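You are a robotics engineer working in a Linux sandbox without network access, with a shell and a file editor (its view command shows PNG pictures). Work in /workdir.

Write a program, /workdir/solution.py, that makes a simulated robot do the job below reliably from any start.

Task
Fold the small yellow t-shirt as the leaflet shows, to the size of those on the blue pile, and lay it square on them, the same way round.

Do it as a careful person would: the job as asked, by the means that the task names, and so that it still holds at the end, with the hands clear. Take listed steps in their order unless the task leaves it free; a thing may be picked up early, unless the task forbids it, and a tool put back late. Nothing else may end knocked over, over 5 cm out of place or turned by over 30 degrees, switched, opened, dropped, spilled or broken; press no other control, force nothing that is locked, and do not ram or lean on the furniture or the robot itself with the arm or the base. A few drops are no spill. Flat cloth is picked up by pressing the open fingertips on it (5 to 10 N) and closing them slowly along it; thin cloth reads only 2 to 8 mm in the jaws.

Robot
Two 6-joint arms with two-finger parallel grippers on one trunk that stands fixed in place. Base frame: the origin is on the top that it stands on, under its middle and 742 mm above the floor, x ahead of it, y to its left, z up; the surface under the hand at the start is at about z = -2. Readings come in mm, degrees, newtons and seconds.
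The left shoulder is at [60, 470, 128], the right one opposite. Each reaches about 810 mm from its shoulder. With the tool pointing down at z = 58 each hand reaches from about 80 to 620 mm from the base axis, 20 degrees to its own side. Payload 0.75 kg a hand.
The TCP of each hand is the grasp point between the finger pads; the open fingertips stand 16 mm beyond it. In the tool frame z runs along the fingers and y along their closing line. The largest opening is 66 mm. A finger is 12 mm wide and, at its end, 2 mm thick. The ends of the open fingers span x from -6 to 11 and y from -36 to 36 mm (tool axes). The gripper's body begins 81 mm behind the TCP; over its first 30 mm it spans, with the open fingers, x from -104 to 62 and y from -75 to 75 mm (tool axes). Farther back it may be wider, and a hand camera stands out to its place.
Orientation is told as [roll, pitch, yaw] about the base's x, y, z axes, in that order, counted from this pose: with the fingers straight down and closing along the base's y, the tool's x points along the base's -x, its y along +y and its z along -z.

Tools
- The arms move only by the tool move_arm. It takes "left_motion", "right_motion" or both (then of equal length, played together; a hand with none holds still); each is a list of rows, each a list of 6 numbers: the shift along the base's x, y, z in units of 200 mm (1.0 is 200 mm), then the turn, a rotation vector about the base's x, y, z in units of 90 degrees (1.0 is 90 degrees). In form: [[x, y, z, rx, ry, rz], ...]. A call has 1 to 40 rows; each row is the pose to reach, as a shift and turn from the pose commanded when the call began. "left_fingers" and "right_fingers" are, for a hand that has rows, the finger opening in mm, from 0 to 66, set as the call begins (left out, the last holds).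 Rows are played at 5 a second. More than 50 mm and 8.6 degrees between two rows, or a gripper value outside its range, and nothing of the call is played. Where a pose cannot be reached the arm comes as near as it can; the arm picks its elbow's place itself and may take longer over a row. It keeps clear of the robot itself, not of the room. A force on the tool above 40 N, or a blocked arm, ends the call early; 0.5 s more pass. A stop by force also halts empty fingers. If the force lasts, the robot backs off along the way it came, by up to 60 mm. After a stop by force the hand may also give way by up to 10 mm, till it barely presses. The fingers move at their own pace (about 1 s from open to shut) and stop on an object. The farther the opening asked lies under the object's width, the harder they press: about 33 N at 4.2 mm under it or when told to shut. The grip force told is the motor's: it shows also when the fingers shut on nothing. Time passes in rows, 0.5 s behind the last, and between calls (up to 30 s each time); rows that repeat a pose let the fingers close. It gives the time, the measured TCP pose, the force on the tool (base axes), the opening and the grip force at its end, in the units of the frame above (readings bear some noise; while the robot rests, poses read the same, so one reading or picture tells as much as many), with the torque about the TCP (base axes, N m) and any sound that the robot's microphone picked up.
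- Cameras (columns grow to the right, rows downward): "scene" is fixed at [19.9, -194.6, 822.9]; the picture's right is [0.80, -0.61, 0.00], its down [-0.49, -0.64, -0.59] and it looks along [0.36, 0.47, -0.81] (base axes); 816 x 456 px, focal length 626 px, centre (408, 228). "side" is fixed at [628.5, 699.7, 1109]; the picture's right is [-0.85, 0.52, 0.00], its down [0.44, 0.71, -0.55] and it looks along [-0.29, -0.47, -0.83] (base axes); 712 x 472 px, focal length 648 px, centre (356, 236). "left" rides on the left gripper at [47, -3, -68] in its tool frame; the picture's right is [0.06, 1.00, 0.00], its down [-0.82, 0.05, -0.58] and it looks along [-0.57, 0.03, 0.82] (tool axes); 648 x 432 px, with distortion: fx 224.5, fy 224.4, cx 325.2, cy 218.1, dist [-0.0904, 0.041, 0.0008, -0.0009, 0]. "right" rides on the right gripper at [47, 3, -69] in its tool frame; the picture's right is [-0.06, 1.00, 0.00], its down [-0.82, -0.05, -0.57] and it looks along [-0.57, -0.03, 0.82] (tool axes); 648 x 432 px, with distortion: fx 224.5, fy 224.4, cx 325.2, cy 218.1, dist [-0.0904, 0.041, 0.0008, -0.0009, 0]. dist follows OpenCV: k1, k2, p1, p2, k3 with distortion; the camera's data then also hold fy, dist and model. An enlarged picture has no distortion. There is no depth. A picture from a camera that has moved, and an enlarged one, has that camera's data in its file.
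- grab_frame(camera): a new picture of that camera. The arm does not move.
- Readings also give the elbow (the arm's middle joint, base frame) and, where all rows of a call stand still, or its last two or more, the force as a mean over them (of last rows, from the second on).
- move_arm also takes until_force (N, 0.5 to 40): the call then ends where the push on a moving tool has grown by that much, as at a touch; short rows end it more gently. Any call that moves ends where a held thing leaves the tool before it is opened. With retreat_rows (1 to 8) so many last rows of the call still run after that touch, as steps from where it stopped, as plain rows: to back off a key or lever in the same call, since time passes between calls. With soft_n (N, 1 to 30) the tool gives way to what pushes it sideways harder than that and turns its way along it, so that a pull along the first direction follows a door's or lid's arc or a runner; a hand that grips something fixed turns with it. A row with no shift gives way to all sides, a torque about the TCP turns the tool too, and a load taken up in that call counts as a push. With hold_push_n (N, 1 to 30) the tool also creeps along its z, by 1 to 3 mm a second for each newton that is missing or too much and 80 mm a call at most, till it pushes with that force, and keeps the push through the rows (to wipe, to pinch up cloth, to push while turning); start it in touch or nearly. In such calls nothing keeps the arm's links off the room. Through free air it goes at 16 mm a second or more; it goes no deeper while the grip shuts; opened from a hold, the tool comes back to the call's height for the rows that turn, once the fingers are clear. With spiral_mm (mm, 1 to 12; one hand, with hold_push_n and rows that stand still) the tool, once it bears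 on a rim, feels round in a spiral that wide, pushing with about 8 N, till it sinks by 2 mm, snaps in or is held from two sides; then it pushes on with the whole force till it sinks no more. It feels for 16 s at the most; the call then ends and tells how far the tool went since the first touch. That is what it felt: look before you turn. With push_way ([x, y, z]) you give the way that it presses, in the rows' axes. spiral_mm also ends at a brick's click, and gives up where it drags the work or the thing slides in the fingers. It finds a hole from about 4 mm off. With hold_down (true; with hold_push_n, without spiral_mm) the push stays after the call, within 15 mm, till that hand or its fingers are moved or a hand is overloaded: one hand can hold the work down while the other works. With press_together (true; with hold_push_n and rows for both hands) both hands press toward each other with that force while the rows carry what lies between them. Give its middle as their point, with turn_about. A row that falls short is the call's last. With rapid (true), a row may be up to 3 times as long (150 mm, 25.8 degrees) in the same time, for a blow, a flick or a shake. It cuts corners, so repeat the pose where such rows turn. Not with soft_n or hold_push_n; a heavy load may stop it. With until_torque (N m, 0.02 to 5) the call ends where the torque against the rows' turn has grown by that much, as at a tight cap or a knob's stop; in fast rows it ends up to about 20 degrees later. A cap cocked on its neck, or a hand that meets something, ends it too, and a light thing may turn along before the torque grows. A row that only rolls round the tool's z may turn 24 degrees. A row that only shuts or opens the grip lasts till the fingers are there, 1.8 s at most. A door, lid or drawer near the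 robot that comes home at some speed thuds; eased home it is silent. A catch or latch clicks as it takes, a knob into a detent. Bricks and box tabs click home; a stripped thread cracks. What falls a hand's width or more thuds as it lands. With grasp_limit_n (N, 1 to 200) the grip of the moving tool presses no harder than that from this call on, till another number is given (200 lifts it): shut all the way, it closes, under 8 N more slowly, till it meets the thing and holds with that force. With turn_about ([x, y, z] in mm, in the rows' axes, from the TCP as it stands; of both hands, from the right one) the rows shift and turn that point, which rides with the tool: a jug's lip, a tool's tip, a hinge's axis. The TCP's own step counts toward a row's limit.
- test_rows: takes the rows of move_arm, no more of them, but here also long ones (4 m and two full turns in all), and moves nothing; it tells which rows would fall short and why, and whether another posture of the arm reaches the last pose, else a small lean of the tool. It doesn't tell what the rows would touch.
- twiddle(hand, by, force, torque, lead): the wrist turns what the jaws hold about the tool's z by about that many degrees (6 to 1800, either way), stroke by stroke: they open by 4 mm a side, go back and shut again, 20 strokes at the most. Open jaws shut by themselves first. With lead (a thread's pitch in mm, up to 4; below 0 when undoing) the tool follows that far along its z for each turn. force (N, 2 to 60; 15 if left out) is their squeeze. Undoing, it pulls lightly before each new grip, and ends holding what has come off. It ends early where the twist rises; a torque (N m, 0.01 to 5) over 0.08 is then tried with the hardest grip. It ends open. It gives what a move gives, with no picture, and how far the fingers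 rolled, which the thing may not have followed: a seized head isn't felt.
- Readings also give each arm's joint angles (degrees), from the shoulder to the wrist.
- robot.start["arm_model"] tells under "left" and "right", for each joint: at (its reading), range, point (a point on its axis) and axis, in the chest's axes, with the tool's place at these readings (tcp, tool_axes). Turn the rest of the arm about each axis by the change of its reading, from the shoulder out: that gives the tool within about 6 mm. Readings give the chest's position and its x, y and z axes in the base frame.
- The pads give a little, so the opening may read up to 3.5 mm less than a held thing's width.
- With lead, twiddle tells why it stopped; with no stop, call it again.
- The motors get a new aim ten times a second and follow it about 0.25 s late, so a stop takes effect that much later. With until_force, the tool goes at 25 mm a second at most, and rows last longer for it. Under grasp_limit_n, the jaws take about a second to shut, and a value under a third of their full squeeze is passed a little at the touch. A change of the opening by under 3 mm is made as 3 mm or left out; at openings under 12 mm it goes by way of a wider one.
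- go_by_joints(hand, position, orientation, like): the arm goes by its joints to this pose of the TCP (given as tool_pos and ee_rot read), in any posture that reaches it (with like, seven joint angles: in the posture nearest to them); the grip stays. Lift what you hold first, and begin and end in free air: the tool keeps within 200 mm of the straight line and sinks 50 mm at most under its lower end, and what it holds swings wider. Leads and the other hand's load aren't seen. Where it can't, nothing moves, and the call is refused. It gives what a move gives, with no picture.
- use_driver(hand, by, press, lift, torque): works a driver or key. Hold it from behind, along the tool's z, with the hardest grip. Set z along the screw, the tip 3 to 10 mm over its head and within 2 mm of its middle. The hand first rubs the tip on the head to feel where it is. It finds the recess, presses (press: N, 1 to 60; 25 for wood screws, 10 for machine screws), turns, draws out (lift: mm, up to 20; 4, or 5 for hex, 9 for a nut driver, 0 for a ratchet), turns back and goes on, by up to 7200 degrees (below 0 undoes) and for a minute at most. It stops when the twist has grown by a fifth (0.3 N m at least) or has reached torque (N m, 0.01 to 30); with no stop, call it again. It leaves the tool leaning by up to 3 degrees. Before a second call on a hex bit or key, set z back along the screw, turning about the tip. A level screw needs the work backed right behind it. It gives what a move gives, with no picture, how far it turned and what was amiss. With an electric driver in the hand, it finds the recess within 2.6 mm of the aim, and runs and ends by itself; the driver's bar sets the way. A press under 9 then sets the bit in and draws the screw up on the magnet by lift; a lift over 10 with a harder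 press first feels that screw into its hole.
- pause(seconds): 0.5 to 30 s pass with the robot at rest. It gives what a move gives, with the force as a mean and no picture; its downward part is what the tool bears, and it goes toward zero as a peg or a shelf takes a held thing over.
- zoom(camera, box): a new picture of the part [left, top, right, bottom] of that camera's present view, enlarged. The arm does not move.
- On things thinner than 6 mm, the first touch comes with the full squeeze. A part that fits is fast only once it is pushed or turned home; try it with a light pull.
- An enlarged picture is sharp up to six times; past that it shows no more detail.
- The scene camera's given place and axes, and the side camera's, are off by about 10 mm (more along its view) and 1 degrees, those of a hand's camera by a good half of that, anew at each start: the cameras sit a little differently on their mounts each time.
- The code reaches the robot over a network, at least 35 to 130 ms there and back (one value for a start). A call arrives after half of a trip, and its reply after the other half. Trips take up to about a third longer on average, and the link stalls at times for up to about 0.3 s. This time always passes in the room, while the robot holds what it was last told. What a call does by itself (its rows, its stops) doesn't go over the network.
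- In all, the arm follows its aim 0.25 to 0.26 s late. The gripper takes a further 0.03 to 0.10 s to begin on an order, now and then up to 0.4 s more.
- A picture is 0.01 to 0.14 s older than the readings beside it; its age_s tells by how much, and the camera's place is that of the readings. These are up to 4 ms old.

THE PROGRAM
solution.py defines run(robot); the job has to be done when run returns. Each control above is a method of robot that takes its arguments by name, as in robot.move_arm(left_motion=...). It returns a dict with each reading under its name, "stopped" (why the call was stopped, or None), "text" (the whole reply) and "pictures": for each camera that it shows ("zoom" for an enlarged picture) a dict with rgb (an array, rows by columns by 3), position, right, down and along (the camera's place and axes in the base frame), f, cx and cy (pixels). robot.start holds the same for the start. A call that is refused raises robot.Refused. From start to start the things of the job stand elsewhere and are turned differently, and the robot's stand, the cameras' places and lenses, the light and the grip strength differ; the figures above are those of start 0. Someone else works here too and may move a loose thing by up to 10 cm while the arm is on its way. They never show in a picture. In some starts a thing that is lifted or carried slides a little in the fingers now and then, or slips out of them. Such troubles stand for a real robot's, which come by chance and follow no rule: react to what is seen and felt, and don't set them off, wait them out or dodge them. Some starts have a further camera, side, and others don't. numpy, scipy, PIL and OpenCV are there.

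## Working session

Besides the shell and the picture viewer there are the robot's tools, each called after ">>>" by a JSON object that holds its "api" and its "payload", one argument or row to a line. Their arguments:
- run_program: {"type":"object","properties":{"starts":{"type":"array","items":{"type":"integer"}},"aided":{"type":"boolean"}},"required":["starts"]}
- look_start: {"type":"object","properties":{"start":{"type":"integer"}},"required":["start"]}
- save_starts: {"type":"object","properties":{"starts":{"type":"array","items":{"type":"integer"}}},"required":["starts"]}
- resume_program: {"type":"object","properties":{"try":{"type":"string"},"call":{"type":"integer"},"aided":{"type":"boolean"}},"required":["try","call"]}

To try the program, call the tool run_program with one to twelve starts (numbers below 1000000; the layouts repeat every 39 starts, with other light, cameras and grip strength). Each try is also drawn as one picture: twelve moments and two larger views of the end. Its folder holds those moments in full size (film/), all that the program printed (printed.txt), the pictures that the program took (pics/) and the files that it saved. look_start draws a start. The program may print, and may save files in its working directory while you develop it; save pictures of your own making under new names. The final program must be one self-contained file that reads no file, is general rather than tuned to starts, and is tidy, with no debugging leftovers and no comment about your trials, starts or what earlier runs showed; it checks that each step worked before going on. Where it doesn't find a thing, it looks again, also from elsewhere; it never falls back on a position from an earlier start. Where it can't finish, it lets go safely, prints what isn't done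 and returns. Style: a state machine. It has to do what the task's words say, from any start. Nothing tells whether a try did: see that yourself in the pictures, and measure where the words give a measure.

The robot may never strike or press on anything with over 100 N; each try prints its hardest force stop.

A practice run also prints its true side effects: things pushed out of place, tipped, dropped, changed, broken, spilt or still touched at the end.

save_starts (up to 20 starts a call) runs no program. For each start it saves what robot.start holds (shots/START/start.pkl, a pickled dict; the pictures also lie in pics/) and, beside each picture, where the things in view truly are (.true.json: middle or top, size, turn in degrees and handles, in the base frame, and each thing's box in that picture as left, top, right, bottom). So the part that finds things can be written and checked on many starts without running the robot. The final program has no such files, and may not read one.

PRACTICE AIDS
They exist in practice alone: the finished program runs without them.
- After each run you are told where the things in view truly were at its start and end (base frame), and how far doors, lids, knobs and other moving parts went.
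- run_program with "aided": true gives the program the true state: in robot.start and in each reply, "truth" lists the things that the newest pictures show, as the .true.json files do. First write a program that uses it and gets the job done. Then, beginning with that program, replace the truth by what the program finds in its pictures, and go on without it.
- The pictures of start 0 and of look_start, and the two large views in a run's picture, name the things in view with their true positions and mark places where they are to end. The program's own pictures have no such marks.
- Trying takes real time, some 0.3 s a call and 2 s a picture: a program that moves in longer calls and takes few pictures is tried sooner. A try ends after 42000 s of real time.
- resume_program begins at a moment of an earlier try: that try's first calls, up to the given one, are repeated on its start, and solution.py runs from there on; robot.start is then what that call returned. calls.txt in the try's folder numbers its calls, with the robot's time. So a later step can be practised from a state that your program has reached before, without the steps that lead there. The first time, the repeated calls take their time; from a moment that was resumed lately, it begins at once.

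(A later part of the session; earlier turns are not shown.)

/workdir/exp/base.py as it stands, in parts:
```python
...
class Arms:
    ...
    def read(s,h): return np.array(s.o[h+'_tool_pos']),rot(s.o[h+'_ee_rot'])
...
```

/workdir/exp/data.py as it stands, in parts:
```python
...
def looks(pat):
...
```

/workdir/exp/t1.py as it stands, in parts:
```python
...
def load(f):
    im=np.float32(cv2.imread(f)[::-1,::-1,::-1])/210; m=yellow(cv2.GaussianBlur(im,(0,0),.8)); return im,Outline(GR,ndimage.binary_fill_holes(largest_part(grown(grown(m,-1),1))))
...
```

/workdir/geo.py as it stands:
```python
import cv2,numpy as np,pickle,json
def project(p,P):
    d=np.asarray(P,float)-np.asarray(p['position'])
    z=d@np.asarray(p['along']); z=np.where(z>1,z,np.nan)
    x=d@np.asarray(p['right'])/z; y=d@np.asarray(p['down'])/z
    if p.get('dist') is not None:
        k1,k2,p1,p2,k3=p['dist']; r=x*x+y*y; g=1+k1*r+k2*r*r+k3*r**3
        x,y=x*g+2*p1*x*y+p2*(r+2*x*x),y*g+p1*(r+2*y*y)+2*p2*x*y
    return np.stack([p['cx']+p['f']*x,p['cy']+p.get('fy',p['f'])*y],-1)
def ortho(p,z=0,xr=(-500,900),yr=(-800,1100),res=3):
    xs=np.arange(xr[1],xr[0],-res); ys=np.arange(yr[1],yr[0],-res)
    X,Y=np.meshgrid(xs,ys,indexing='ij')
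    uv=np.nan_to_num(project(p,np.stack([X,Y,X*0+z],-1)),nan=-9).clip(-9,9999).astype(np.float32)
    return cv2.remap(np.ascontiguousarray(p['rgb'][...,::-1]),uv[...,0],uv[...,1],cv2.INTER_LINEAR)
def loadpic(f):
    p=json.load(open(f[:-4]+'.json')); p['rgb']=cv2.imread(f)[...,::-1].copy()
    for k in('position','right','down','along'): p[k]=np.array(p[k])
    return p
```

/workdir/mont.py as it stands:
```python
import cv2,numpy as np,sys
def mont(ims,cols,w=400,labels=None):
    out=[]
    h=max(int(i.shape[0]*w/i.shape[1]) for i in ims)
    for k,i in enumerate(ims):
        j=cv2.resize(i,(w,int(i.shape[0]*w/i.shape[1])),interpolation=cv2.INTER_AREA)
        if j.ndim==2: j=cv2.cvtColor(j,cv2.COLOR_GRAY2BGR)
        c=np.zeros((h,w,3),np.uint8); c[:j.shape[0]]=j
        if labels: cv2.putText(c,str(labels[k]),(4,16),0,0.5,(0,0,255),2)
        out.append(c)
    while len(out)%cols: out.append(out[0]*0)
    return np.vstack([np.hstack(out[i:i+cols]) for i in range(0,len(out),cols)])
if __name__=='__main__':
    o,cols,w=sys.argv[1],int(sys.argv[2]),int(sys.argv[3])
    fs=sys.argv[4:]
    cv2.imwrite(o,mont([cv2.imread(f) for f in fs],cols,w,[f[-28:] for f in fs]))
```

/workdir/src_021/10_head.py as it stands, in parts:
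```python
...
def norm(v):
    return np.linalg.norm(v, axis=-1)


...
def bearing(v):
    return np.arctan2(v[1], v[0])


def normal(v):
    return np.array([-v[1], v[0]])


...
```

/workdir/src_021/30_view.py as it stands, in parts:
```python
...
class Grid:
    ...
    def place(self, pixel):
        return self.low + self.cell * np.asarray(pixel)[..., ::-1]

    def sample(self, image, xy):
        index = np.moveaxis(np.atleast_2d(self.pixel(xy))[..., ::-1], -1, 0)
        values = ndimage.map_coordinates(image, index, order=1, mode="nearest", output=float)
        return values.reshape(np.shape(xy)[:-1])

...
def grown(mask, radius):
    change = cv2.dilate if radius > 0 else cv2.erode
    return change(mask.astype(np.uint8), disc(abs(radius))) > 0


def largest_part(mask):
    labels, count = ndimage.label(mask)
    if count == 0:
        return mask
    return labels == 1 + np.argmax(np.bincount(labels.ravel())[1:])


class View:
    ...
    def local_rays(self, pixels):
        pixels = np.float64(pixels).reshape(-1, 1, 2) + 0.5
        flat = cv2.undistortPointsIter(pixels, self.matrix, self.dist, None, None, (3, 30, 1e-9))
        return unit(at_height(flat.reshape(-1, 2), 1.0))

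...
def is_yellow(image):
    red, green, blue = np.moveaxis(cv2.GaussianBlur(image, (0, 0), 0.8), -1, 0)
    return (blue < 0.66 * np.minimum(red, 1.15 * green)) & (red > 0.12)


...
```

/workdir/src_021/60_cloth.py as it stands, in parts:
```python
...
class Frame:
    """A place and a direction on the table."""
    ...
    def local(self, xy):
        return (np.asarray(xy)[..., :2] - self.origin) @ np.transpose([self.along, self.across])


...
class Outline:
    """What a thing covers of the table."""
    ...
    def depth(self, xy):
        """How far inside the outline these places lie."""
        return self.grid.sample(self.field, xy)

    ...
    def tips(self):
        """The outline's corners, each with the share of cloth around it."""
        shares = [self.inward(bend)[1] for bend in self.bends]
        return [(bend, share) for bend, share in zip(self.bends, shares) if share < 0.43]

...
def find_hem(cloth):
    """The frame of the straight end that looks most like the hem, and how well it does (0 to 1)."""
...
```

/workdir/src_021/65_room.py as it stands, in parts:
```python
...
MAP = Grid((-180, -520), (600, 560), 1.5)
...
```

View /workdir/v/a.png

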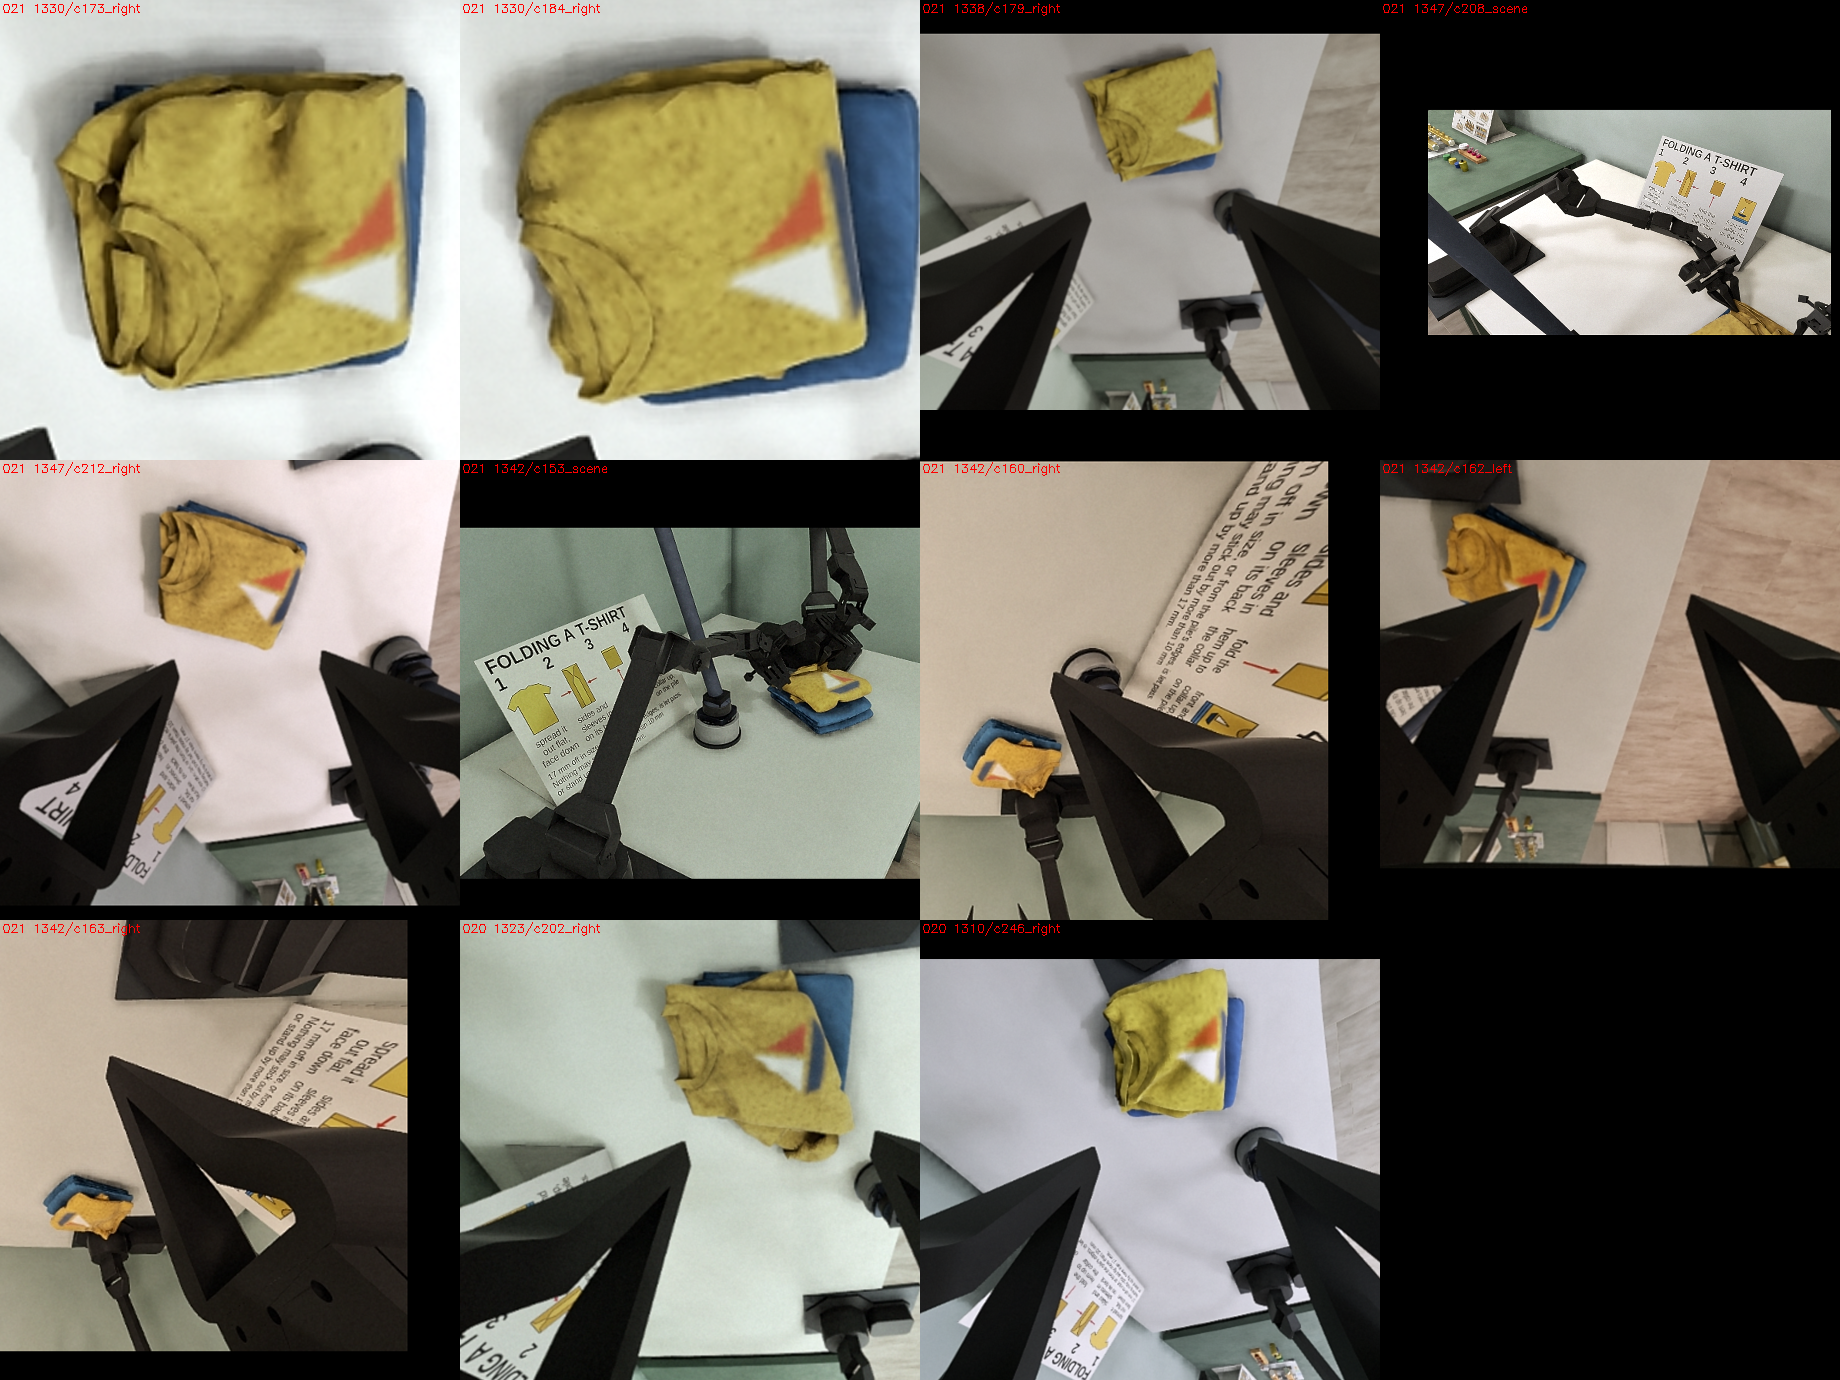

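```bash
cd /workdir && for s in 1327 1330 1333 1338 1342 1346 1347 1350; do echo $s $(grep "truth own" runs/021_start$s/notes.txt | sed 's/.*open \(.*\) top \([0-9]*\).*/\1:\2/') $(grep -o "level.*}" runs/021_start$s/notes.txt | tail -n 1 | grep -o "(.....");  done; G=1 T=1 W=600 O=v/b.png python3 crop.py 021 6 310 1333/115-205 1328/90-150 1342/80-150; python3 - <<'E'
import cv2,numpy as np,glob
a=cv2.imread('v/b.png'); fs=sorted(glob.glob('runs/021_start1333/c19[1-6]*.png'))[:3]; print(fs)
cv2.imwrite('v/a.png',np.vstack([a,np.hstack([cv2.resize(cv2.imread(f),(620,413)) for f in fs])]))
E
cat src/65_room.py | sed -n 1,45p
```

```text
1327 0.22:60 0.47:38 0.74:27 0.92:27 0.71:28 0.75:28 0.46:28 0.25:39 0.26:120 0.21:271 0.27:92 0.29:89 0.29:89 0.29:89 (-5.10 (-4.47
1330 0.22:58 0.47:32 0.69:16 0.96:20 0.73:25 0.75:23 0.46:27 0.46:26 0.24:31 0.17:125 0.08:255 0.21:97 0.24:90 0.25:80 0.24:76 (-6.28 (-5.56
1333 0.22:57 0.52:29 0.6:49 0.67:53 0.9:33 0.7:22 0.72:18 0.47:41 0.49:28 0.27:42 0.44:33 0.36:41 (-8.78 (-7.51
1338 0.21:64 0.43:37 0.68:30 0.68:23 0.92:32 0.71:32 0.76:24 0.44:41 0.45:39 0.24:40 0.17:137 0.07:270 0.22:95 0.25:80 0.26:79 0.25:77 (-3.61 (-4.25
1342 0.22:56 0.4:36 0.71:15 0.94:21 0.68:35 0.69:27 0.47:38 0.28:33 0.19:116 0.1:266 0.21:80 0.24:81 0.29:55 0.35:36 0.71:15 (-8.67 (-8.32
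1346 0.22:64 0.45:35 0.66:34 0.75:22 0.92:35 0.71:34 0.75:30 0.47:33 0.47:34 0.25:34 0.24:131 0.24:272 0.33:97 0.35:96 0.34:91 0.34:91 (-2.71 (-3.75
1347 0.22:56 0.45:44 0.64:27 0.78:15 0.96:20 0.76:24 0.68:29 0.71:28 0.47:34 0.46:34 0.24:31 0.17:129 0.08:258 0.21:82 0.25:72 0.25:70 0.25:70 (-11.5 (-9.90
1350 0.22:64 0.44:40 0.69:30 0.74:24 0.91:30 0.71:35 0.75:32 0.45:32 0.44:32 0.24:34 0.23:129 0.24:270 0.29:91 0.3:91 0.3:91 0.3:91 (0.251 (-0.06
['runs/021_start1333/c192_right.png', 'runs/021_start1333/c194_right.png', 'runs/021_start1333/c196_right.png']

# ---------------------------------------------------------------- the other things on the table

MAP = Grid((-180, -520), (600, 560), 1.5)
CARD_LEAN, CARD_HALF_WIDTH, CARD_HEIGHT = 28 * DEG, 210.0, 265.0


def middle_of_drawings(views, frame, table):
    """Where along the leaflet's foot its row of yellow drawings has its middle."""
    across, up = np.meshgrid(np.arange(-550, 550, 2.0), np.arange(160, 260, 2.0))
    face = at_height(frame.place(np.stack([up * np.sin(CARD_LEAN), across], -1)), table + up * np.cos(CARD_LEAN))
    yellow, seen = 0, 0
    for view in views:
        image, clear = view.colours_at(face)
        yellow, seen = yellow + (is_yellow(image) & clear), seen + clear
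    drawn = across[0, (yellow > 0.5 * seen + 0.6).sum(0) > 2]
    return (drawn[0] + drawn[-1]) / 2 if len(drawn) and abs(np.ptp(drawn) - 378) < 35 else np.inf


def find_leaflet(views, points, table):
    """The frame at the middle of the leaflet's foot, pointing to its back, from points on its print."""
    height = points[:, 2] - table
    points = points[(height > 12) & (height < CARD_HEIGHT) & (points[:, 0] > 250) & (norm(points) < 900)]
    setback, high = (points[:, 2] - table) * np.tan(CARD_LEAN), points[:, 2] > table + 60
    if high.sum() < 30:
        return None
    votes = []
    for angle in np.arange(-50, 50) * DEG:
        feet = np.sort((points[:, :2] @ heading(angle) - setback)[high])
        counts = np.searchsorted(feet, feet + 12) - np.arange(len(feet))
        votes.append((counts.max(), angle, feet[counts.argmax()] + 6))
    _, angle, foot = max(votes)
    frame = Frame(foot * heading(angle), angle)
    u, v = frame.local(points).T
    middle = middle_of_drawings(views, frame, table) - 10
    on_card = (abs(u - setback) < 10) & (abs(v - middle) < CARD_HALF_WIDTH)
    if on_card.sum() < 50 or np.ptp(points[on_card, 2]) < 80:
        return None
    slope, shift = np.polyfit(v[on_card], (u - setback)[on_card], 1)
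    return Frame(frame.place((shift + slope * middle, middle)), angle - slope)


def leaflet_box(frame, table):
    axes = spin(2, frame.angle) @ spin(1, CARD_LEAN)
    return Box(at_height(frame.origin, table) + axes @ [60, 0, 150], axes, (60, CARD_HALF_WIDTH + 10, 155))
```

View /workdir/v/a.png

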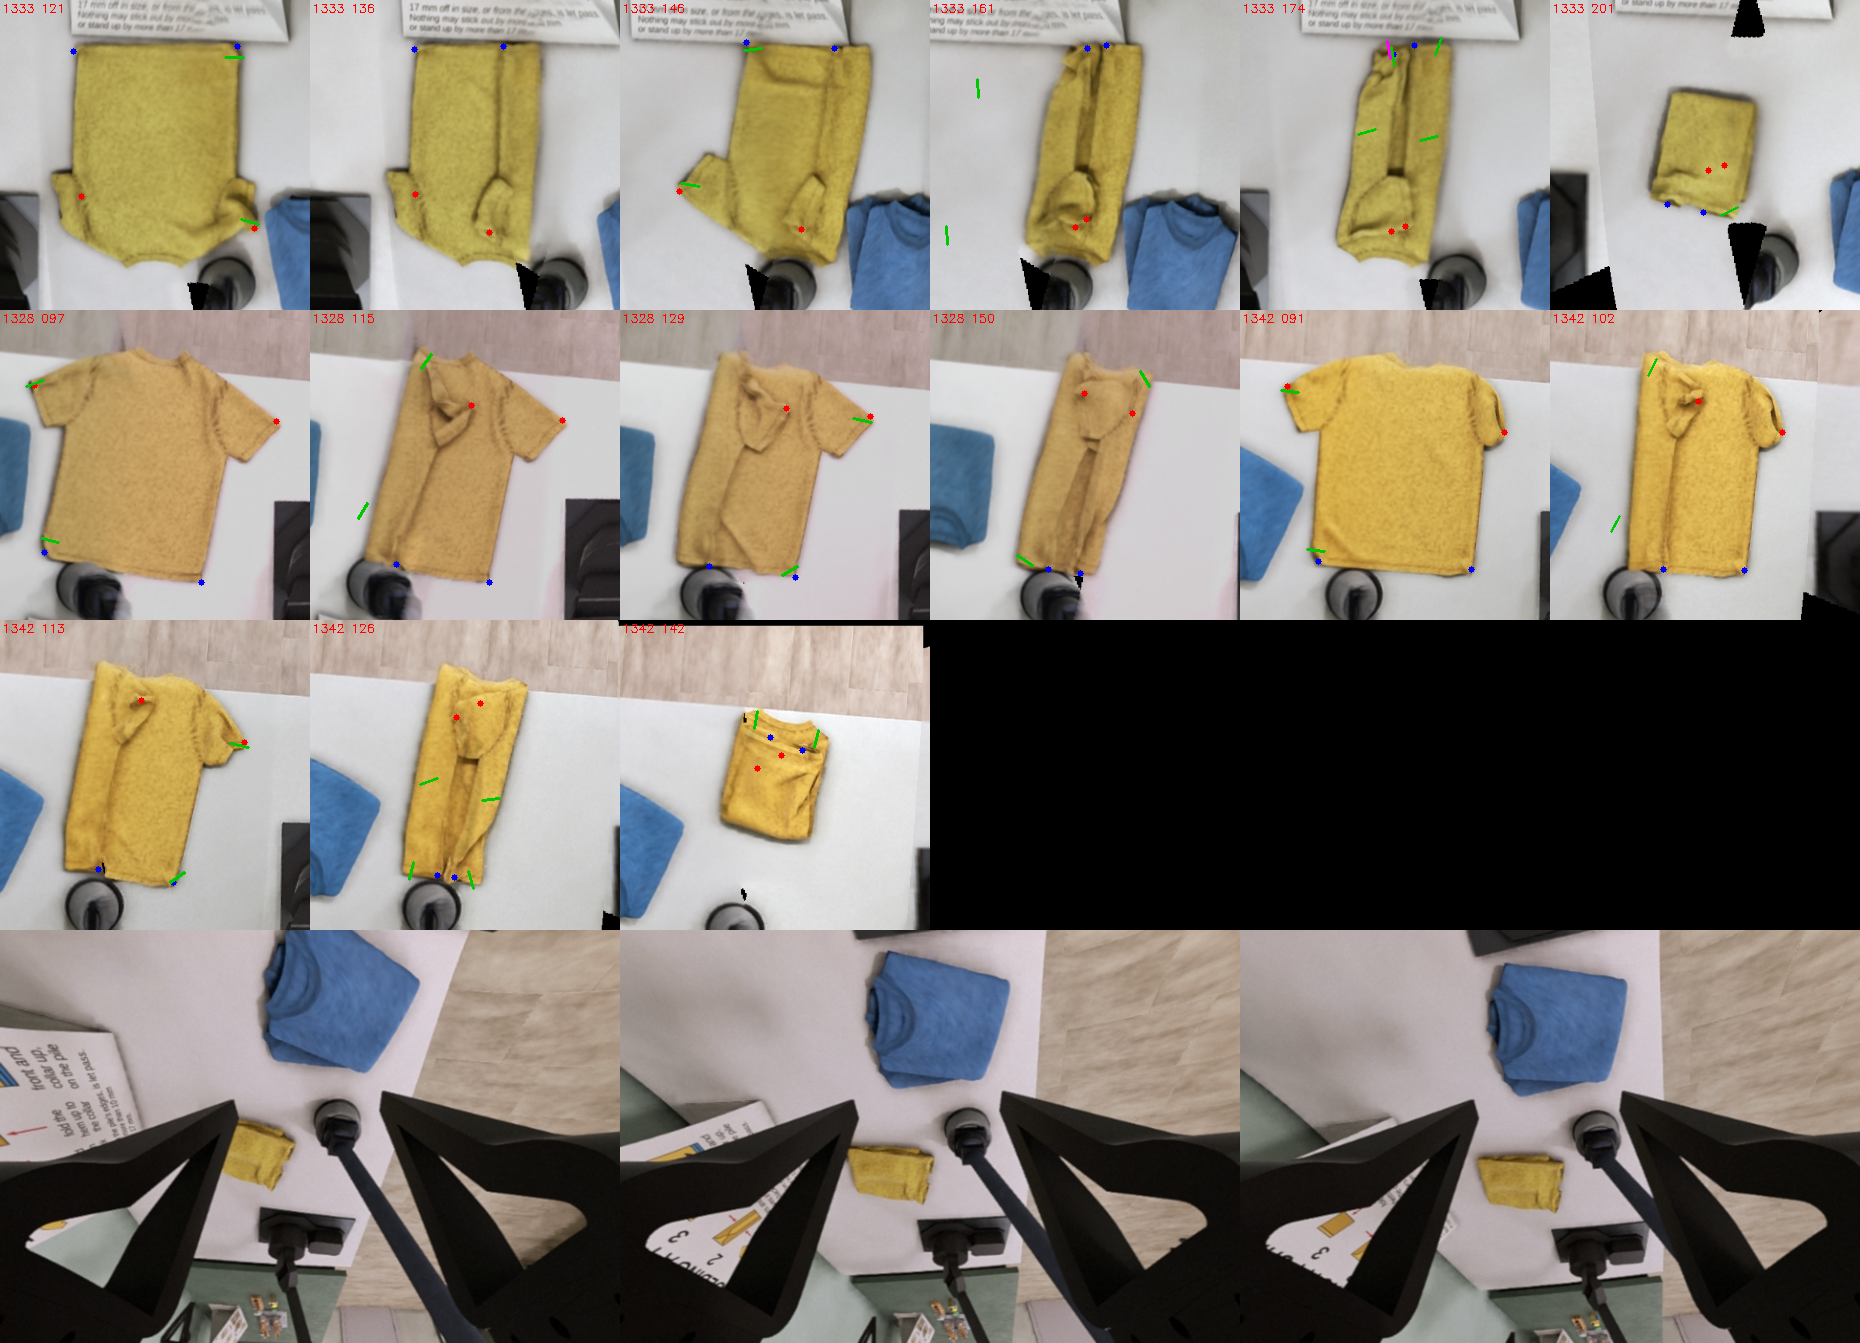

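```bash
cd /workdir && ./sh.sh 021 1333 136 161; grep places runs/021_start1333/notes.txt | tail -n 1 | sed 's/np.float64//g;s/array//g'; python3 - <<'E'
import pickle
L=pickle.load(open('runs/021_start1333/log.pkl','rb')); last=None
for n,(nm,kw,o) in enumerate(L,1):
    b=[(t['centre'][:2],t['yaw']) for t in o.get('truth') or [] if 'blue' in t['name']]
    if b and b!=last: print(n,nm,b); last=b
E
sed -n 45,100p src/65_room.py; cat src/20_kin.py | sed -n 45,90p
```

```text
 truth own [[457,281,5],[464,108,9],[103,136,12],[177,279,-6]] neck [46.0,136.0,-6.0] open 0.7 top 22.0 {}
NOTE side [1] [85 81 83 85 84 82 79] [-149 -149 -149 -148 -191 -179 -150] [-3 433]
#137 10 l:[132 84 45] F[0.8 -0.2 0.7] w36.1/0 r:[407 69 28] F[1. 1. 1.5] w35.6/0 
#138 4 l:[139 76 0] F[-1.4 3.8 7.4] w35.9/0 r:[406 78 1] F[1.5 0. 12. ] w35.6/0 
#139 19 l:[155 -143 31] F[0. 5. 0.1] w36.1/0 r:[410 -120 -4] F[3.3 5.2 3.4] w35.6/0 
#140 2 l:[153 -145 72] F[0.3 0.5 -2.4] w36.1/0 r:[408 -127 56] F[0. 0.1 -2.1] w35.6/0 
NOTE slide [470.3 123.1] 178 to [471.9 -67.6] 183
#141 9 l:[228 229 372] F[2.5 -2.4 2.4] w66.0/0 r:[226 -165 385] F[0.3 0. 0.6] w65.8/0 
#144 3 l:[305 464 366] F[2.7 -0.1 2.6] w66.0/0 r:[319 -375 366] F[2.5 1. 3.4] w65.8/0 
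 truth own [[475,79,5],[464,-91,12],[114,-27,9],[186,209,-6]] neck [59.0,-17.0,-6.0] open 0.72 top 18.0 {}
NOTE side [1] [80 84 85 83 81 82 79] [-149 -150 -151 -149 -214 -225 -140] [-9 430]
#147 10 l:[187 195 41] F[0.6 -0.7 1.3] w32.0/0 r:[454 79 42] F[1.2 1.2 0.3] w31.7/0 
#148 4 l:[198 191 1] F[0.4 -0.8 1.6] w32.0/0 r:[455 81 3] F[0.2 1.8 8.5] w32.0/1 
#149 1 l:[198 191 -2] F[-0.4 -0.6 1.9] w32.0/0 
#150 1 l:[198 191 -3] F[-1.5 0.1 6.1] w32.0/0 
#151 1 l:[200 191 -3] F[0.8 -0.4 6.8] w4.1/4 r:[457 80 4] F[4.7 6.3 10. ] w2.5/33 
#152 18 l:[153 -36 15] F[-0.8 3.8 -0.4] w4.1/4 r:[438 -15 13] F[2.4 3.6 0.2] w2.3/33 
#153 1 l:[153 -41 13] F[-0.6 4.6 -0.2] w4.1/4 r:[450 -11 22] F[-3.9 -3.9 -0.4] w2.3/33 
 tools (([1,3,-99]),([39,92,3])) (([30,27,-91]),([-9,96,25]))
#154 1 l:[153 -42 13] F[0.3 1. 0. ] w16.1/0 r:[451 -11 23] F[-2.5 -4.5 -0.3] w16.3/0 
#155 5 l:[141 -90 44] F[1.1 -7.1 0.9] w50.1/0 r:[450 -59 64] F[1.7 1.7 -0.4] w50.4/0 
#156 10 l:[238 227 358] F[2. -2.6 3. ] w66.0/0 r:[219 -159 371] F[-1. -2.2 -2.4] w66.0/0 
#159 3 l:[310 457 364] F[2.5 0.9 1.9] w66.0/0 r:[316 -371 367] F[2.1 1.3 2.5] w66.0/0 
 truth own [[464,-45,17],[470,-83,13],[118,-23,9],[133,-44,23]] neck [62.0,-12.0,-6.0] open 0.47 top 41.0 {}
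NOTE side [1 -1] [77 79 82 83 82 84 78] [-57 -64 -81 -81 -83 -89 -89] [-8 423]
places {'rope': (([336.,  -4.]), 0, (0.0)), 'spread': (([144., -64.]), 0, (1.7)), 'flat': (([456., 140.]), 180, (1.8))} level {'left': (-8.781803419137816), 'right': (-7.5145433553249745)} pile [  83.6 -190.4] 13 [214.3 175.7   5.5   5.1  27.1] leaflet (([481.2,  91.9]), -3)
1 move_arm [([89.0, -189.0], -77.0), ([92.0, -193.0], -79.0)]
75 move_arm [([92.0, -193.0], -79.0), ([88.0, -188.0], -79.0)]
76 move_arm [([91.0, -193.0], -79.0), ([87.0, -188.0], -79.0)]
79 move_arm [([87.0, -188.0], -79.0), ([91.0, -193.0], -79.0)]
94 move_arm [([83.0, -192.0], -81.0), ([72.0, -184.0], -81.0)]
99 move_arm [([72.0, -184.0], -81.0), ([83.0, -192.0], -81.0)]
105 move_arm [([83.0, -192.0], -81.0), ([72.0, -184.0], -81.0)]
109 move_arm [([72.0, -184.0], -81.0), ([83.0, -192.0], -81.0)]
139 move_arm [([77.0, -215.0], -88.0), ([57.0, -232.0], -104.0)]
140 move_arm [([77.0, -215.0], -88.0), ([56.0, -232.0], -105.0)]
141 move_arm [([56.0, -232.0], -105.0), ([77.0, -215.0], -88.0)]
147 move_arm [([77.0, -215.0], -88.0), ([56.0, -232.0], -105.0)]
156 move_arm [([56.0, -232.0], -105.0), ([77.0, -215.0], -88.0)]
162 move_arm [([77.0, -215.0], -88.0), ([56.0, -232.0], -105.0)]
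164 move_arm [([77.0, -215.0], -88.0)]
166 move_arm [([56.0, -232.0], -105.0), ([77.0, -215.0], -88.0)]
175 move_arm [([77.0, -215.0], -88.0)]
182 move_arm [([77.0, -215.0], -88.0), ([56.0, -232.0], -105.0)]
191 move_arm [([56.0, -232.0], -105.0), ([77.0, -215.0], -88.0)]
202 move_arm [([77.0, -215.0], -88.0), ([56.0, -232.0], -105.0)]
205 move_arm [([56.0, -232.0], -105.0), ([77.0, -215.0], -88.0)]
214 move_arm [([77.0, -215.0], -88.0), ([56.0, -232.0], -105.0)]
218 move_arm [([56.0, -232.0], -105.0), ([77.0, -215.0], -88.0)]
227 move_arm [([77.0, -215.0], -88.0), ([56.0, -232.0], -105.0)]
234 move_arm [([56.0, -232.0], -105.0), ([77.0, -215.0], -88.0)]
251 move_arm [([77.0, -215.0], -88.0), ([56.0, -232.0], -105.0)]
254 move_arm [([56.0, -232.0], -105.0), ([77.0, -215.0], -88.0)]
    return Box(at_height(frame.origin, table) + axes @ [60, 0, 150], axes, (60, CARD_HALF_WIDTH + 10, 155))


def find_pile(views, z):
    """The pile's top as a block, from views that have the whole of it between them."""
    blue, seen = 0, 0
    for view in views:
        image, clear = view.colours(MAP, z)
        blue, seen = blue + (is_blue(image) & clear), seen + clear
    mask = ndimage.binary_fill_holes(largest_part(grown(grown(grown(blue > 0.7 * seen, 2), -5), 3)))
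    if not 25000 < mask.sum() * MAP.cell ** 2 < 70000:
        return None
    outline = Outline(MAP, mask)
    corners = cv2.boxPoints(cv2.minAreaRect(np.float32(outline.rim)))
    frame = Frame(corners.mean(0), bearing(max(np.diff(corners, axis=0), key=norm)))
    u, v = frame.local(outline.points).T
    shade = np.log(mosaic(views, MAP, z)[..., 2] + 0.02)
    lines = abs(cv2.GaussianBlur(shade, (0, 0), 1.5) - cv2.GaussianBlur(shade, (0, 0), 4))[mask]

    def collar_signs(depth):
        """The collar's end has sloping shoulders, and the collar's seams show near it."""
        return np.log(lines[(depth > 18) & (depth < 60) & (abs(v) < 50)].mean()) - 2 * np.log((depth < 16).sum())

    turned = collar_signs(u - u.min()) > collar_signs(u.max() - u)
    return fit_block(outline, frame.angle + np.pi * turned)


def height_of(block, points):
    """The height of a folded thing's top, from the points in space that lie on it."""
    u, v = block.frame.local(points).T
    on_top = (u > 15) & (u < block.length - 25) & (abs(v) < block.width / 2 - 15) & (abs(points[:, 2] - 50) < 50)
    return np.median(points[on_top, 2]) if on_top.sum() >= 5 else None


def pile_box(pile, table, top):
    return Box(at_height(pile.frame.place((pile.length / 2, 0)), (table + top) / 2), spin(2, pile.frame.angle),
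               (pile.length / 2 + 3, pile.width / 2 + 5, (top - table) / 2))


def find_far_edge(views, table):
    """The frame, pointing outward, on the straight line ahead across which the colour changes most."""
    grid = Grid((200, -420), (680, 420), 3.0)
    image = mosaic(views, grid, table)
    bare = ~grown(is_yellow(image) | is_blue(image) | (image.sum(-1) < 0.1), 4)
    xy, colours, steps = grid.xy[bare], np.log(image[bare] + 0.02), []
    colours += 3 * (colours - colours.mean(1, keepdims=True))
    for angle in np.arange(-25, 26) * DEG:
        strips = np.clip((xy @ heading(angle) - 340) / 3, 0, 90).astype(int)
        means = np.array([np.bincount(strips, channel, 91) for channel in colours.T]) / (np.bincount(strips, None, 91) + 1)
        step = norm((means[:, 5:-1] - means[:, 1:-5]).T)
        steps.append((step.max(), angle, 350 + 3 * step.argmax()))
    _, angle, distance = max(steps)
    return Frame(distance * heading(angle), angle)

    bend = (norm(w) ** 2 - UPPER_ARM ** 2 - FOREARM ** 2) / (2 * UPPER_ARM * FOREARM)
    elbow = np.arccos(np.clip(bend, -1, np.cos(JOINT_LOW[2] - 0.06)))
    shoulder = (np.arctan2(norm(w[..., :2]), w[..., 2])
                - np.arctan2(FOREARM * np.sin(elbow), UPPER_ARM + FOREARM * np.cos(elbow)))
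    m = spin(1, -shoulder - elbow) @ spin(2, -swivel) @ axes
    return np.stack([swivel, shoulder, elbow, np.arctan2(m[..., 1, 2], m[..., 0, 2]),
                     np.arccos(np.clip(m[..., 2, 2], -1, 1)),
                     np.arctan2(m[..., 2, 1], -m[..., 2, 0])], -1)


def azimuth(hand, point):
    return bearing(np.asarray(point)[:2] - SHOULDER[hand][:2])


def read_pose(reply, hand):
    axes = Rotation.from_euler("xyz", reply[hand + "_ee_rot"], degrees=True).as_matrix() @ FINGERS_DOWN
    return np.array(reply[hand + "_tool_pos"]) + TCP_TO_TIP * axes[:, 2], axes



# Balls that cover the gripper: x, y, z from the fingertips' middle, share of the opening in y, radius.
GRIPPER = np.array([[2, 3, -10, 0.5, 9], [2, -3, -10, -0.5, 9], [0, 7, -42, 0.5, 16],
                    [0, -7, -42, -0.5, 16], [0, 10, -80, 0.5, 24], [0, -10, -80, -0.5, 24],
                    [0, 52, -110, 0, 30], [0, -52, -110, 0, 30], [47, 0, -92, 0, 22],
                    [-82, 10, -125, 0, 33], [-82, -10, -125, 0, 33], [-40, 0, -150, 0, 26],
                    [0, 0, -150, 0, 42], [0, 0, -216, 0, 42]])
ALONG_LINK = np.array([0.0, 0.2, 0.4, 0.6, 0.8])[:, None]
RADII = np.r_[GRIPPER[:, 4], [40] * 9]


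def body(hand, q, opening):
    """Middles of the balls that cover the gripper, the forearm and the upper arm."""
    elbow, wrist, axes = links(hand, q)
    elbow, wrist = elbow[..., None, :], wrist[..., None, :]
    local = GRIPPER[:, :3] + np.outer(GRIPPER[:, 3], [0, opening, 0]) + WRIST_TO_TIP * UP
    return np.concatenate([wrist + local @ np.swapaxes(axes, -1, -2), elbow + ALONG_LINK * (wrist - elbow),
                           elbow + ALONG_LINK[1:] * (SHOULDER[hand] - elbow)], -2)


def gap_between(balls, others):
    """The least distance between two arms' balls (one set or many)."""
    squares = ((balls ** 2).sum(-1)[..., None] + (others ** 2).sum(-1)[..., None, :]
               - 2 * balls @ np.swapaxes(others, -1, -2))
    return (np.sqrt(np.maximum(squares, 0)) - RADII[:, None] - RADII).min((-2, -1))
```

```bash
cd /workdir && cat dev.py && cat > exp/hemd.py <<'E'
import glob,pickle,re,os
exec(open('dev.py').read())
D=[]
for d in sorted(glob.glob('runs/0*')):
    if not os.path.exists(d+'/notes.txt'): continue
    n=0
    for l in open(d+'/notes.txt'):
        if l[0]=='#': n=int(l.split()[0][1:])
        if l.startswith('ROUND') and os.path.exists(f'{d}/o{n:03d}.pkl'):
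            t,im=pickle.load(open(f'{d}/o{n:03d}.pkl','rb'))
            if not t or im.shape[:2]!=tuple(MAP.shape): continue
            im=np.float32(im); m=grown(ndimage.binary_fill_holes(grown(largest_part(grown(is_yellow(im),-1)),7)),-6)
            if D and D[-1][0]==(d,n): continue
            D.append(((d,n),np.array(t['own_corners']),np.packbits(m),np.uint8(np.clip(im[...,1]*200,0,255)),l.split()[-1]))
pickle.dump(D,open('exp/looks.pkl','wb')); print(len(D))
E
python3 exp/hemd.py && cat > exp/hemd2.py <<'E'
import pickle
exec(open('dev.py').read()); D=pickle.load(open('exp/looks.pkl','rb')); R=[]
for key,own,m,g,step in D:
    m=np.unpackbits(m)[:g.size].reshape(g.shape)>0; c=Outline(MAP,m); f,like=find_hem(c); g=np.log(np.float32(g)+5)
    if like>.85 and c.area>85000: continue
    for (a,sa),(b,sb) in itertools.permutations(c.tips(),2):
        fr=Frame((a+b)/2,bearing(normal(b-a))); L=norm(a-b)
        if not 255<L<340 or c.depth(fr.place((30,0)))<15: continue
        vs=np.linspace(-L/2+15,L/2-15,100); P=fr.place(np.c_[0*vs,vs]); dep=c.depth(P)
        if abs(dep).max()>14: continue
        E=P-ndimage.gaussian_filter1d(dep,3)[:,None]*fr.along
        prof=np.array([np.mean(MAP.sample(g,E+u*fr.along)) for u in range(4,32,2)])
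        ok=max(norm(own[:2,:2]-a).min(),norm(own[:2,:2]-b).min())<40
        R.append((ok,key[0][5:].replace('_start',' '),key[1],int(L),round(like,2),int(c.area/1000),sorted([round(sa,2),round(sb,2)]),int(abs(dep).max()),np.int_(100*(prof-prof[-4:].mean()))))
for r in sorted(R,key=lambda r:r[0]): print(*[str(x).replace('np.float64','').replace('  ',' ') for x in r])
E
python3 exp/hemd2.py
```

```text
import glob,pickle,json,sys,time
for _f in sorted(glob.glob('/workdir/src/[0-9]*.py')): exec(compile(open(_f).read(),_f,'exec'))
from geo import loadpic
from mont import mont
np.set_printoptions(precision=1,suppress=True,linewidth=220)
def oldviews(run):
    L=pickle.load(open(run+'/log.pkl','rb')); fs=sorted(f for f in glob.glob(run+'/pics/*.png') if '/000' not in f); V=[];k=0
    for l in L:
        if l[0]=='move': o=l[1]
        elif l[0]=='pic':
            k+=1
            if l[1] in HANDS: V.append(View(l[1],loadpic(fs[k-1]),o))
    return V
def runviews(run):
    "all hand views of a run: {call number: View}, calibration, truth"
    L=pickle.load(open(run+'/log.pkl','rb')); cal=pickle.load(open(run+'/cal.pkl','rb')); V={}
    for n,(name,kw,o) in enumerate(L,1):
        if name=='move_arm': last=o
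        elif name=='grab_frame' and kw['camera'] in HANDS:
            h=kw['camera']; v=View(h,{**o['pictures'][h],'rgb':cv2.imread(f'{run}/c{n:03d}_{h}.png')[...,::-1]},last); v.correct(cal[0][h]); v.clear=~grown(cal[2][h],4); v.white=cal[1][h]; V[n]=v
    from tr import truth
    return V,cal,truth(int(run.split('start')[-1].split('_')[0])%39)Traceback (most recent call last):
  File "/workdir/exp/hemd.py", line 10, in <module>
    t,im=pickle.load(open(f'{d}/o{n:03d}.pkl','rb'))
    ^^^^
ValueError: too many values to unpack (expected 2)
python3.13: can't open file '/workdir/exp/hemd2.py': [Errno 2] No such file or directory
```

```bash
cd /workdir && sed -i "s|            t,im=pickle.load(open(f'{d}/o{n:03d}.pkl','rb'))|            x=pickle.load(open(f'{d}/o{n:03d}.pkl','rb'))\n            if len(x)!=2 or not isinstance(x[0],dict): continue\n            t,im=x|" exp/hemd.py && python3 exp/hemd.py; cat > exp/hemd2.py <<'E'
import pickle
exec(open('dev.py').read()); D=pickle.load(open('exp/looks.pkl','rb')); R=[]
for key,own,m,g,step in D:
    m=np.unpackbits(m)[:g.size].reshape(g.shape)>0; c=Outline(MAP,m); f,like=find_hem(c); g=np.log(np.float32(g)+5)
    if like>.85 and c.area>85000: continue
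    for (a,sa),(b,sb) in itertools.permutations(c.tips(),2):
        fr=Frame((a+b)/2,bearing(normal(b-a))); L=norm(a-b)
        if not 270<L<340 or c.depth(fr.place((30,0)))<15: continue
        vs=np.linspace(-L/2+15,L/2-15,100); P=fr.place(np.c_[0*vs,vs]); dep=c.depth(P)
        if abs(dep).max()>14: continue
        E=P-ndimage.gaussian_filter1d(dep,3)[:,None]*fr.along
        prof=np.array([np.mean(MAP.sample(g,E+u*fr.along)) for u in range(4,32,2)])
        ok=max(norm(own[:2,:2]-a).min(),norm(own[:2,:2]-b).min())<40
        R.append((int(ok),key[0][5:].replace('_start',' '),key[1],int(L),round(like,2),int(c.area/1000),np.int_(sorted([100*sa,100*sb])),int(abs(dep).max()),np.int_(100*(prof-prof[-4:].mean()))[1:10]))
for r in sorted(R,key=lambda r:r[0]): print(*[str(x).replace('  ',' ').replace('  ',' ') for x in r])
E
python3 exp/hemd2.py | cut -c1-90 | tail -n 90
```

```text
536
0 010 1036 84 298 0.0 60 [23 35] 6 [-6 -2 0 0 0 0 -1 -1 0]
0 010 1036 97 281 0.35 72 [32 33] 10 [-27 -15 -9 -5 -3 -2 -1 -1 -1]
0 014 1171 148 272 0.46 62 [20 32] 12 [-8 -6 -5 -3 -2 -2 -4 -4 -2]
0 014 1171 160 320 0.14 56 [20 40] 11 [-10 -9 -8 -6 -5 -3 -1 0 0]
0 014 1174 93 305 0.74 75 [37 40] 13 [-9 -6 -5 -5 -5 -4 -4 -3 -2]
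0 014 1176 221 287 0.68 54 [26 28] 5 [10 10 8 6 3 1 0 -1 -3]
0 014 1176 240 281 0.61 52 [28 30] 9 [ -4 -5 -7 -10 -12 -11 -9 -8 -6]
0 014 1181 68 295 0.01 56 [35 38] 12 [3 3 3 3 3 2 1 1 1]
0 014 1182 71 329 0.08 60 [39 41] 10 [ 2 1 0 -1 -2 -3 -3 -2 -2]
0 014 1182 316 300 0.78 86 [25 31] 11 [-2 -3 -7 -9 -6 -2 0 0 0]
0 014 1187 70 312 0.48 62 [29 32] 13 [5 5 4 3 3 3 3 3 2]
0 014 1187 111 305 0.0 39 [37 41] 13 [-30 -27 -23 -21 -18 -14 -11 -8 -5]
0 014 1207 67 277 0.0 53 [29 36] 12 [38 42 44 43 41 37 28 17 4]
0 014 1207 85 274 0.69 76 [23 28] 13 [-4 -5 -6 -6 -4 -2 -1 -1 0]
0 016 1212 64 334 0.0 58 [40 42] 11 [-8 -4 -2 0 0 0 0 0 0]
0 016 1216 127 328 0.0 49 [28 41] 10 [-5 -5 -4 -2 0 0 -1 -1 0]
0 016 1221 91 334 0.0 56 [22 41] 12 [-15 -12 -10 -9 -8 -8 -7 -6 -3]
0 016 1221 91 277 0.0 56 [18 38] 11 [-15 -13 -11 -8 -6 -6 -5 -3 0]
0 016 1221 91 313 0.0 56 [22 34] 12 [26 23 19 14 10 7 6 5 4]
0 016 1221 91 313 0.0 56 [18 34] 6 [27 23 17 10 7 7 6 6 5]
0 016 1221 117 273 0.0 65 [39 42] 7 [7 7 6 5 4 2 1 0 0]
0 016 1227 226 287 0.0 60 [38 39] 11 [11 9 8 7 5 3 2 1 1]
0 020 1289 53 293 0.22 66 [16 40] 8 [-18 -11 -7 -5 -3 -2 -2 -2 -1]
0 020 1295 48 333 0.02 69 [28 42] 13 [6 5 5 3 2 0 0 0 0]
0 020 1306 222 299 0.01 52 [30 35] 13 [-11 -7 -3 0 1 3 3 3 2]
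0 020 1306 246 279 0.04 52 [32 41] 10 [-18 -11 -6 -2 0 0 0 1 1]
0 021 1326 90 339 0.81 84 [35 35] 12 [-3 0 2 3 4 4 5 4 3]
0 021 1326 134 284 0.78 57 [30 36] 10 [-1 3 5 6 6 5 4 3 2]
0 021 1326 146 292 0.0 49 [31 41] 12 [5 8 9 8 8 6 4 2 0]
0 021 1328 201 336 0.0 50 [24 38] 13 [-17 -20 -25 -28 -27 -20 -11 -8 -6]
0 021 1328 201 295 0.0 50 [31 41] 8 [4 3 2 1 1 0 0 0 0]
0 021 1333 226 314 0.0 52 [37 37] 12 [24 21 18 15 12 9 6 3 1]
0 021 1337 67 307 0.18 60 [32 40] 6 [12 12 11 8 7 7 6 5 3]
1 010 1019 101 277 0.83 64 [30 42] 7 [6 5 2 0 2 5 7 6 5]
1 010 1033 143 273 0.83 111 [32 38] 6 [ 0 0 -4 -7 -6 -3 0 0 0]
1 010 1035 153 280 0.84 107 [32 38] 13 [-13 -12 -11 -9 -6 -4 -2 -1 0]
1 010 1037 206 290 0.66 64 [22 29] 8 [ 0 0 -1 -3 -4 -3 0 2 2]
1 010 1050 227 300 0.74 87 [19 29] 8 [ 0 -2 -6 -9 -6 -2 0 0 0]
1 010 1050 242 306 0.68 60 [27 30] 7 [ -5 -5 -7 -12 -11 -5 -1 0 0]
1 010 1050 242 314 0.68 60 [25 30] 12 [ -5 -4 -7 -11 -10 -5 -1 0 0]
1 014 1174 110 275 0.66 63 [22 29] 7 [ 0 1 0 -1 -4 -4 -2 -1 0]
1 014 1174 110 277 0.66 63 [28 29] 13 [ 1 1 0 -2 -4 -4 -2 -1 0]
1 014 1176 134 273 0.84 97 [29 35] 3 [ 7 4 2 0 -3 -5 -5 -4 -3]
1 014 1181 98 274 0.87 72 [32 41] 7 [-15 -11 -8 -7 -6 -4 -2 0 0]
1 014 1187 152 274 0.84 81 [18 31] 13 [ 1 1 -1 -6 -10 -9 -5 0 1]
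1 016 1233 218 271 0.0 68 [25 32] 10 [-28 -20 -14 -8 -4 -2 0 2 3]
1 021 1326 113 280 0.67 62 [22 32] 5 [-4 -2 -4 -7 -6 -1 2 2 2]
1 021 1337 105 298 0.67 61 [23 30] 9 [ 4 4 4 1 -3 -4 -1 1 2]
1 021 1337 105 274 0.67 61 [30 37] 2 [ 1 2 1 0 -4 -6 -3 0 0]
```

```bash
cd /workdir && cat > exp/hemd3.py <<'E'
import pickle
exec(open('dev.py').read()); D=pickle.load(open('exp/looks.pkl','rb')); R=[]
for key,own,m,g,step in D:
    m=np.unpackbits(m)[:g.size].reshape(g.shape)>0; c=Outline(MAP,m); f,like=find_hem(c); g=np.log(np.float32(g)+5)
    if like<.4: continue
    u,v=f.local(c.points).T; near=(u<45)&(abs(v)<120); d=c.field[m][near]; s=g[m][near]
    prof=np.array([np.median(s[abs(d-x)<1.5]) for x in range(6,28,2)])
    dip=((prof[:-6]+prof[6:])/2-prof[3:-3]).max()
    e=max(norm(own[:2,:2]-p).min() for p in f.place([(0,155),(0,-155)]))
    R.append((e,like,c.area,dip,key))
pickle.dump(R,open('exp/h3.pkl','wb'))
im=np.full((500,1300,3),255,np.uint8)
for e,l,a,d,k in R:
    col=(0,160,0) if e<50 else (0,0,255); cv2.circle(im,(int((l-.4)*1000)+650*(a>85000),int(450-d*4000)),3,col,-1)
for x in range(7):
    for o in (0,650): cv2.putText(im,'%.1f'%(.4+x/10),(x*100+o,495),0,.4,(0,0,0))
for y in range(0,11,2): cv2.putText(im,str(y),(620,450-y*40),0,.4,(0,0,0))
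cv2.imwrite('v/a.png',im)
E
python3 exp/hemd3.py 2>&1 | tail -n 3
```

```text
(no output)
```

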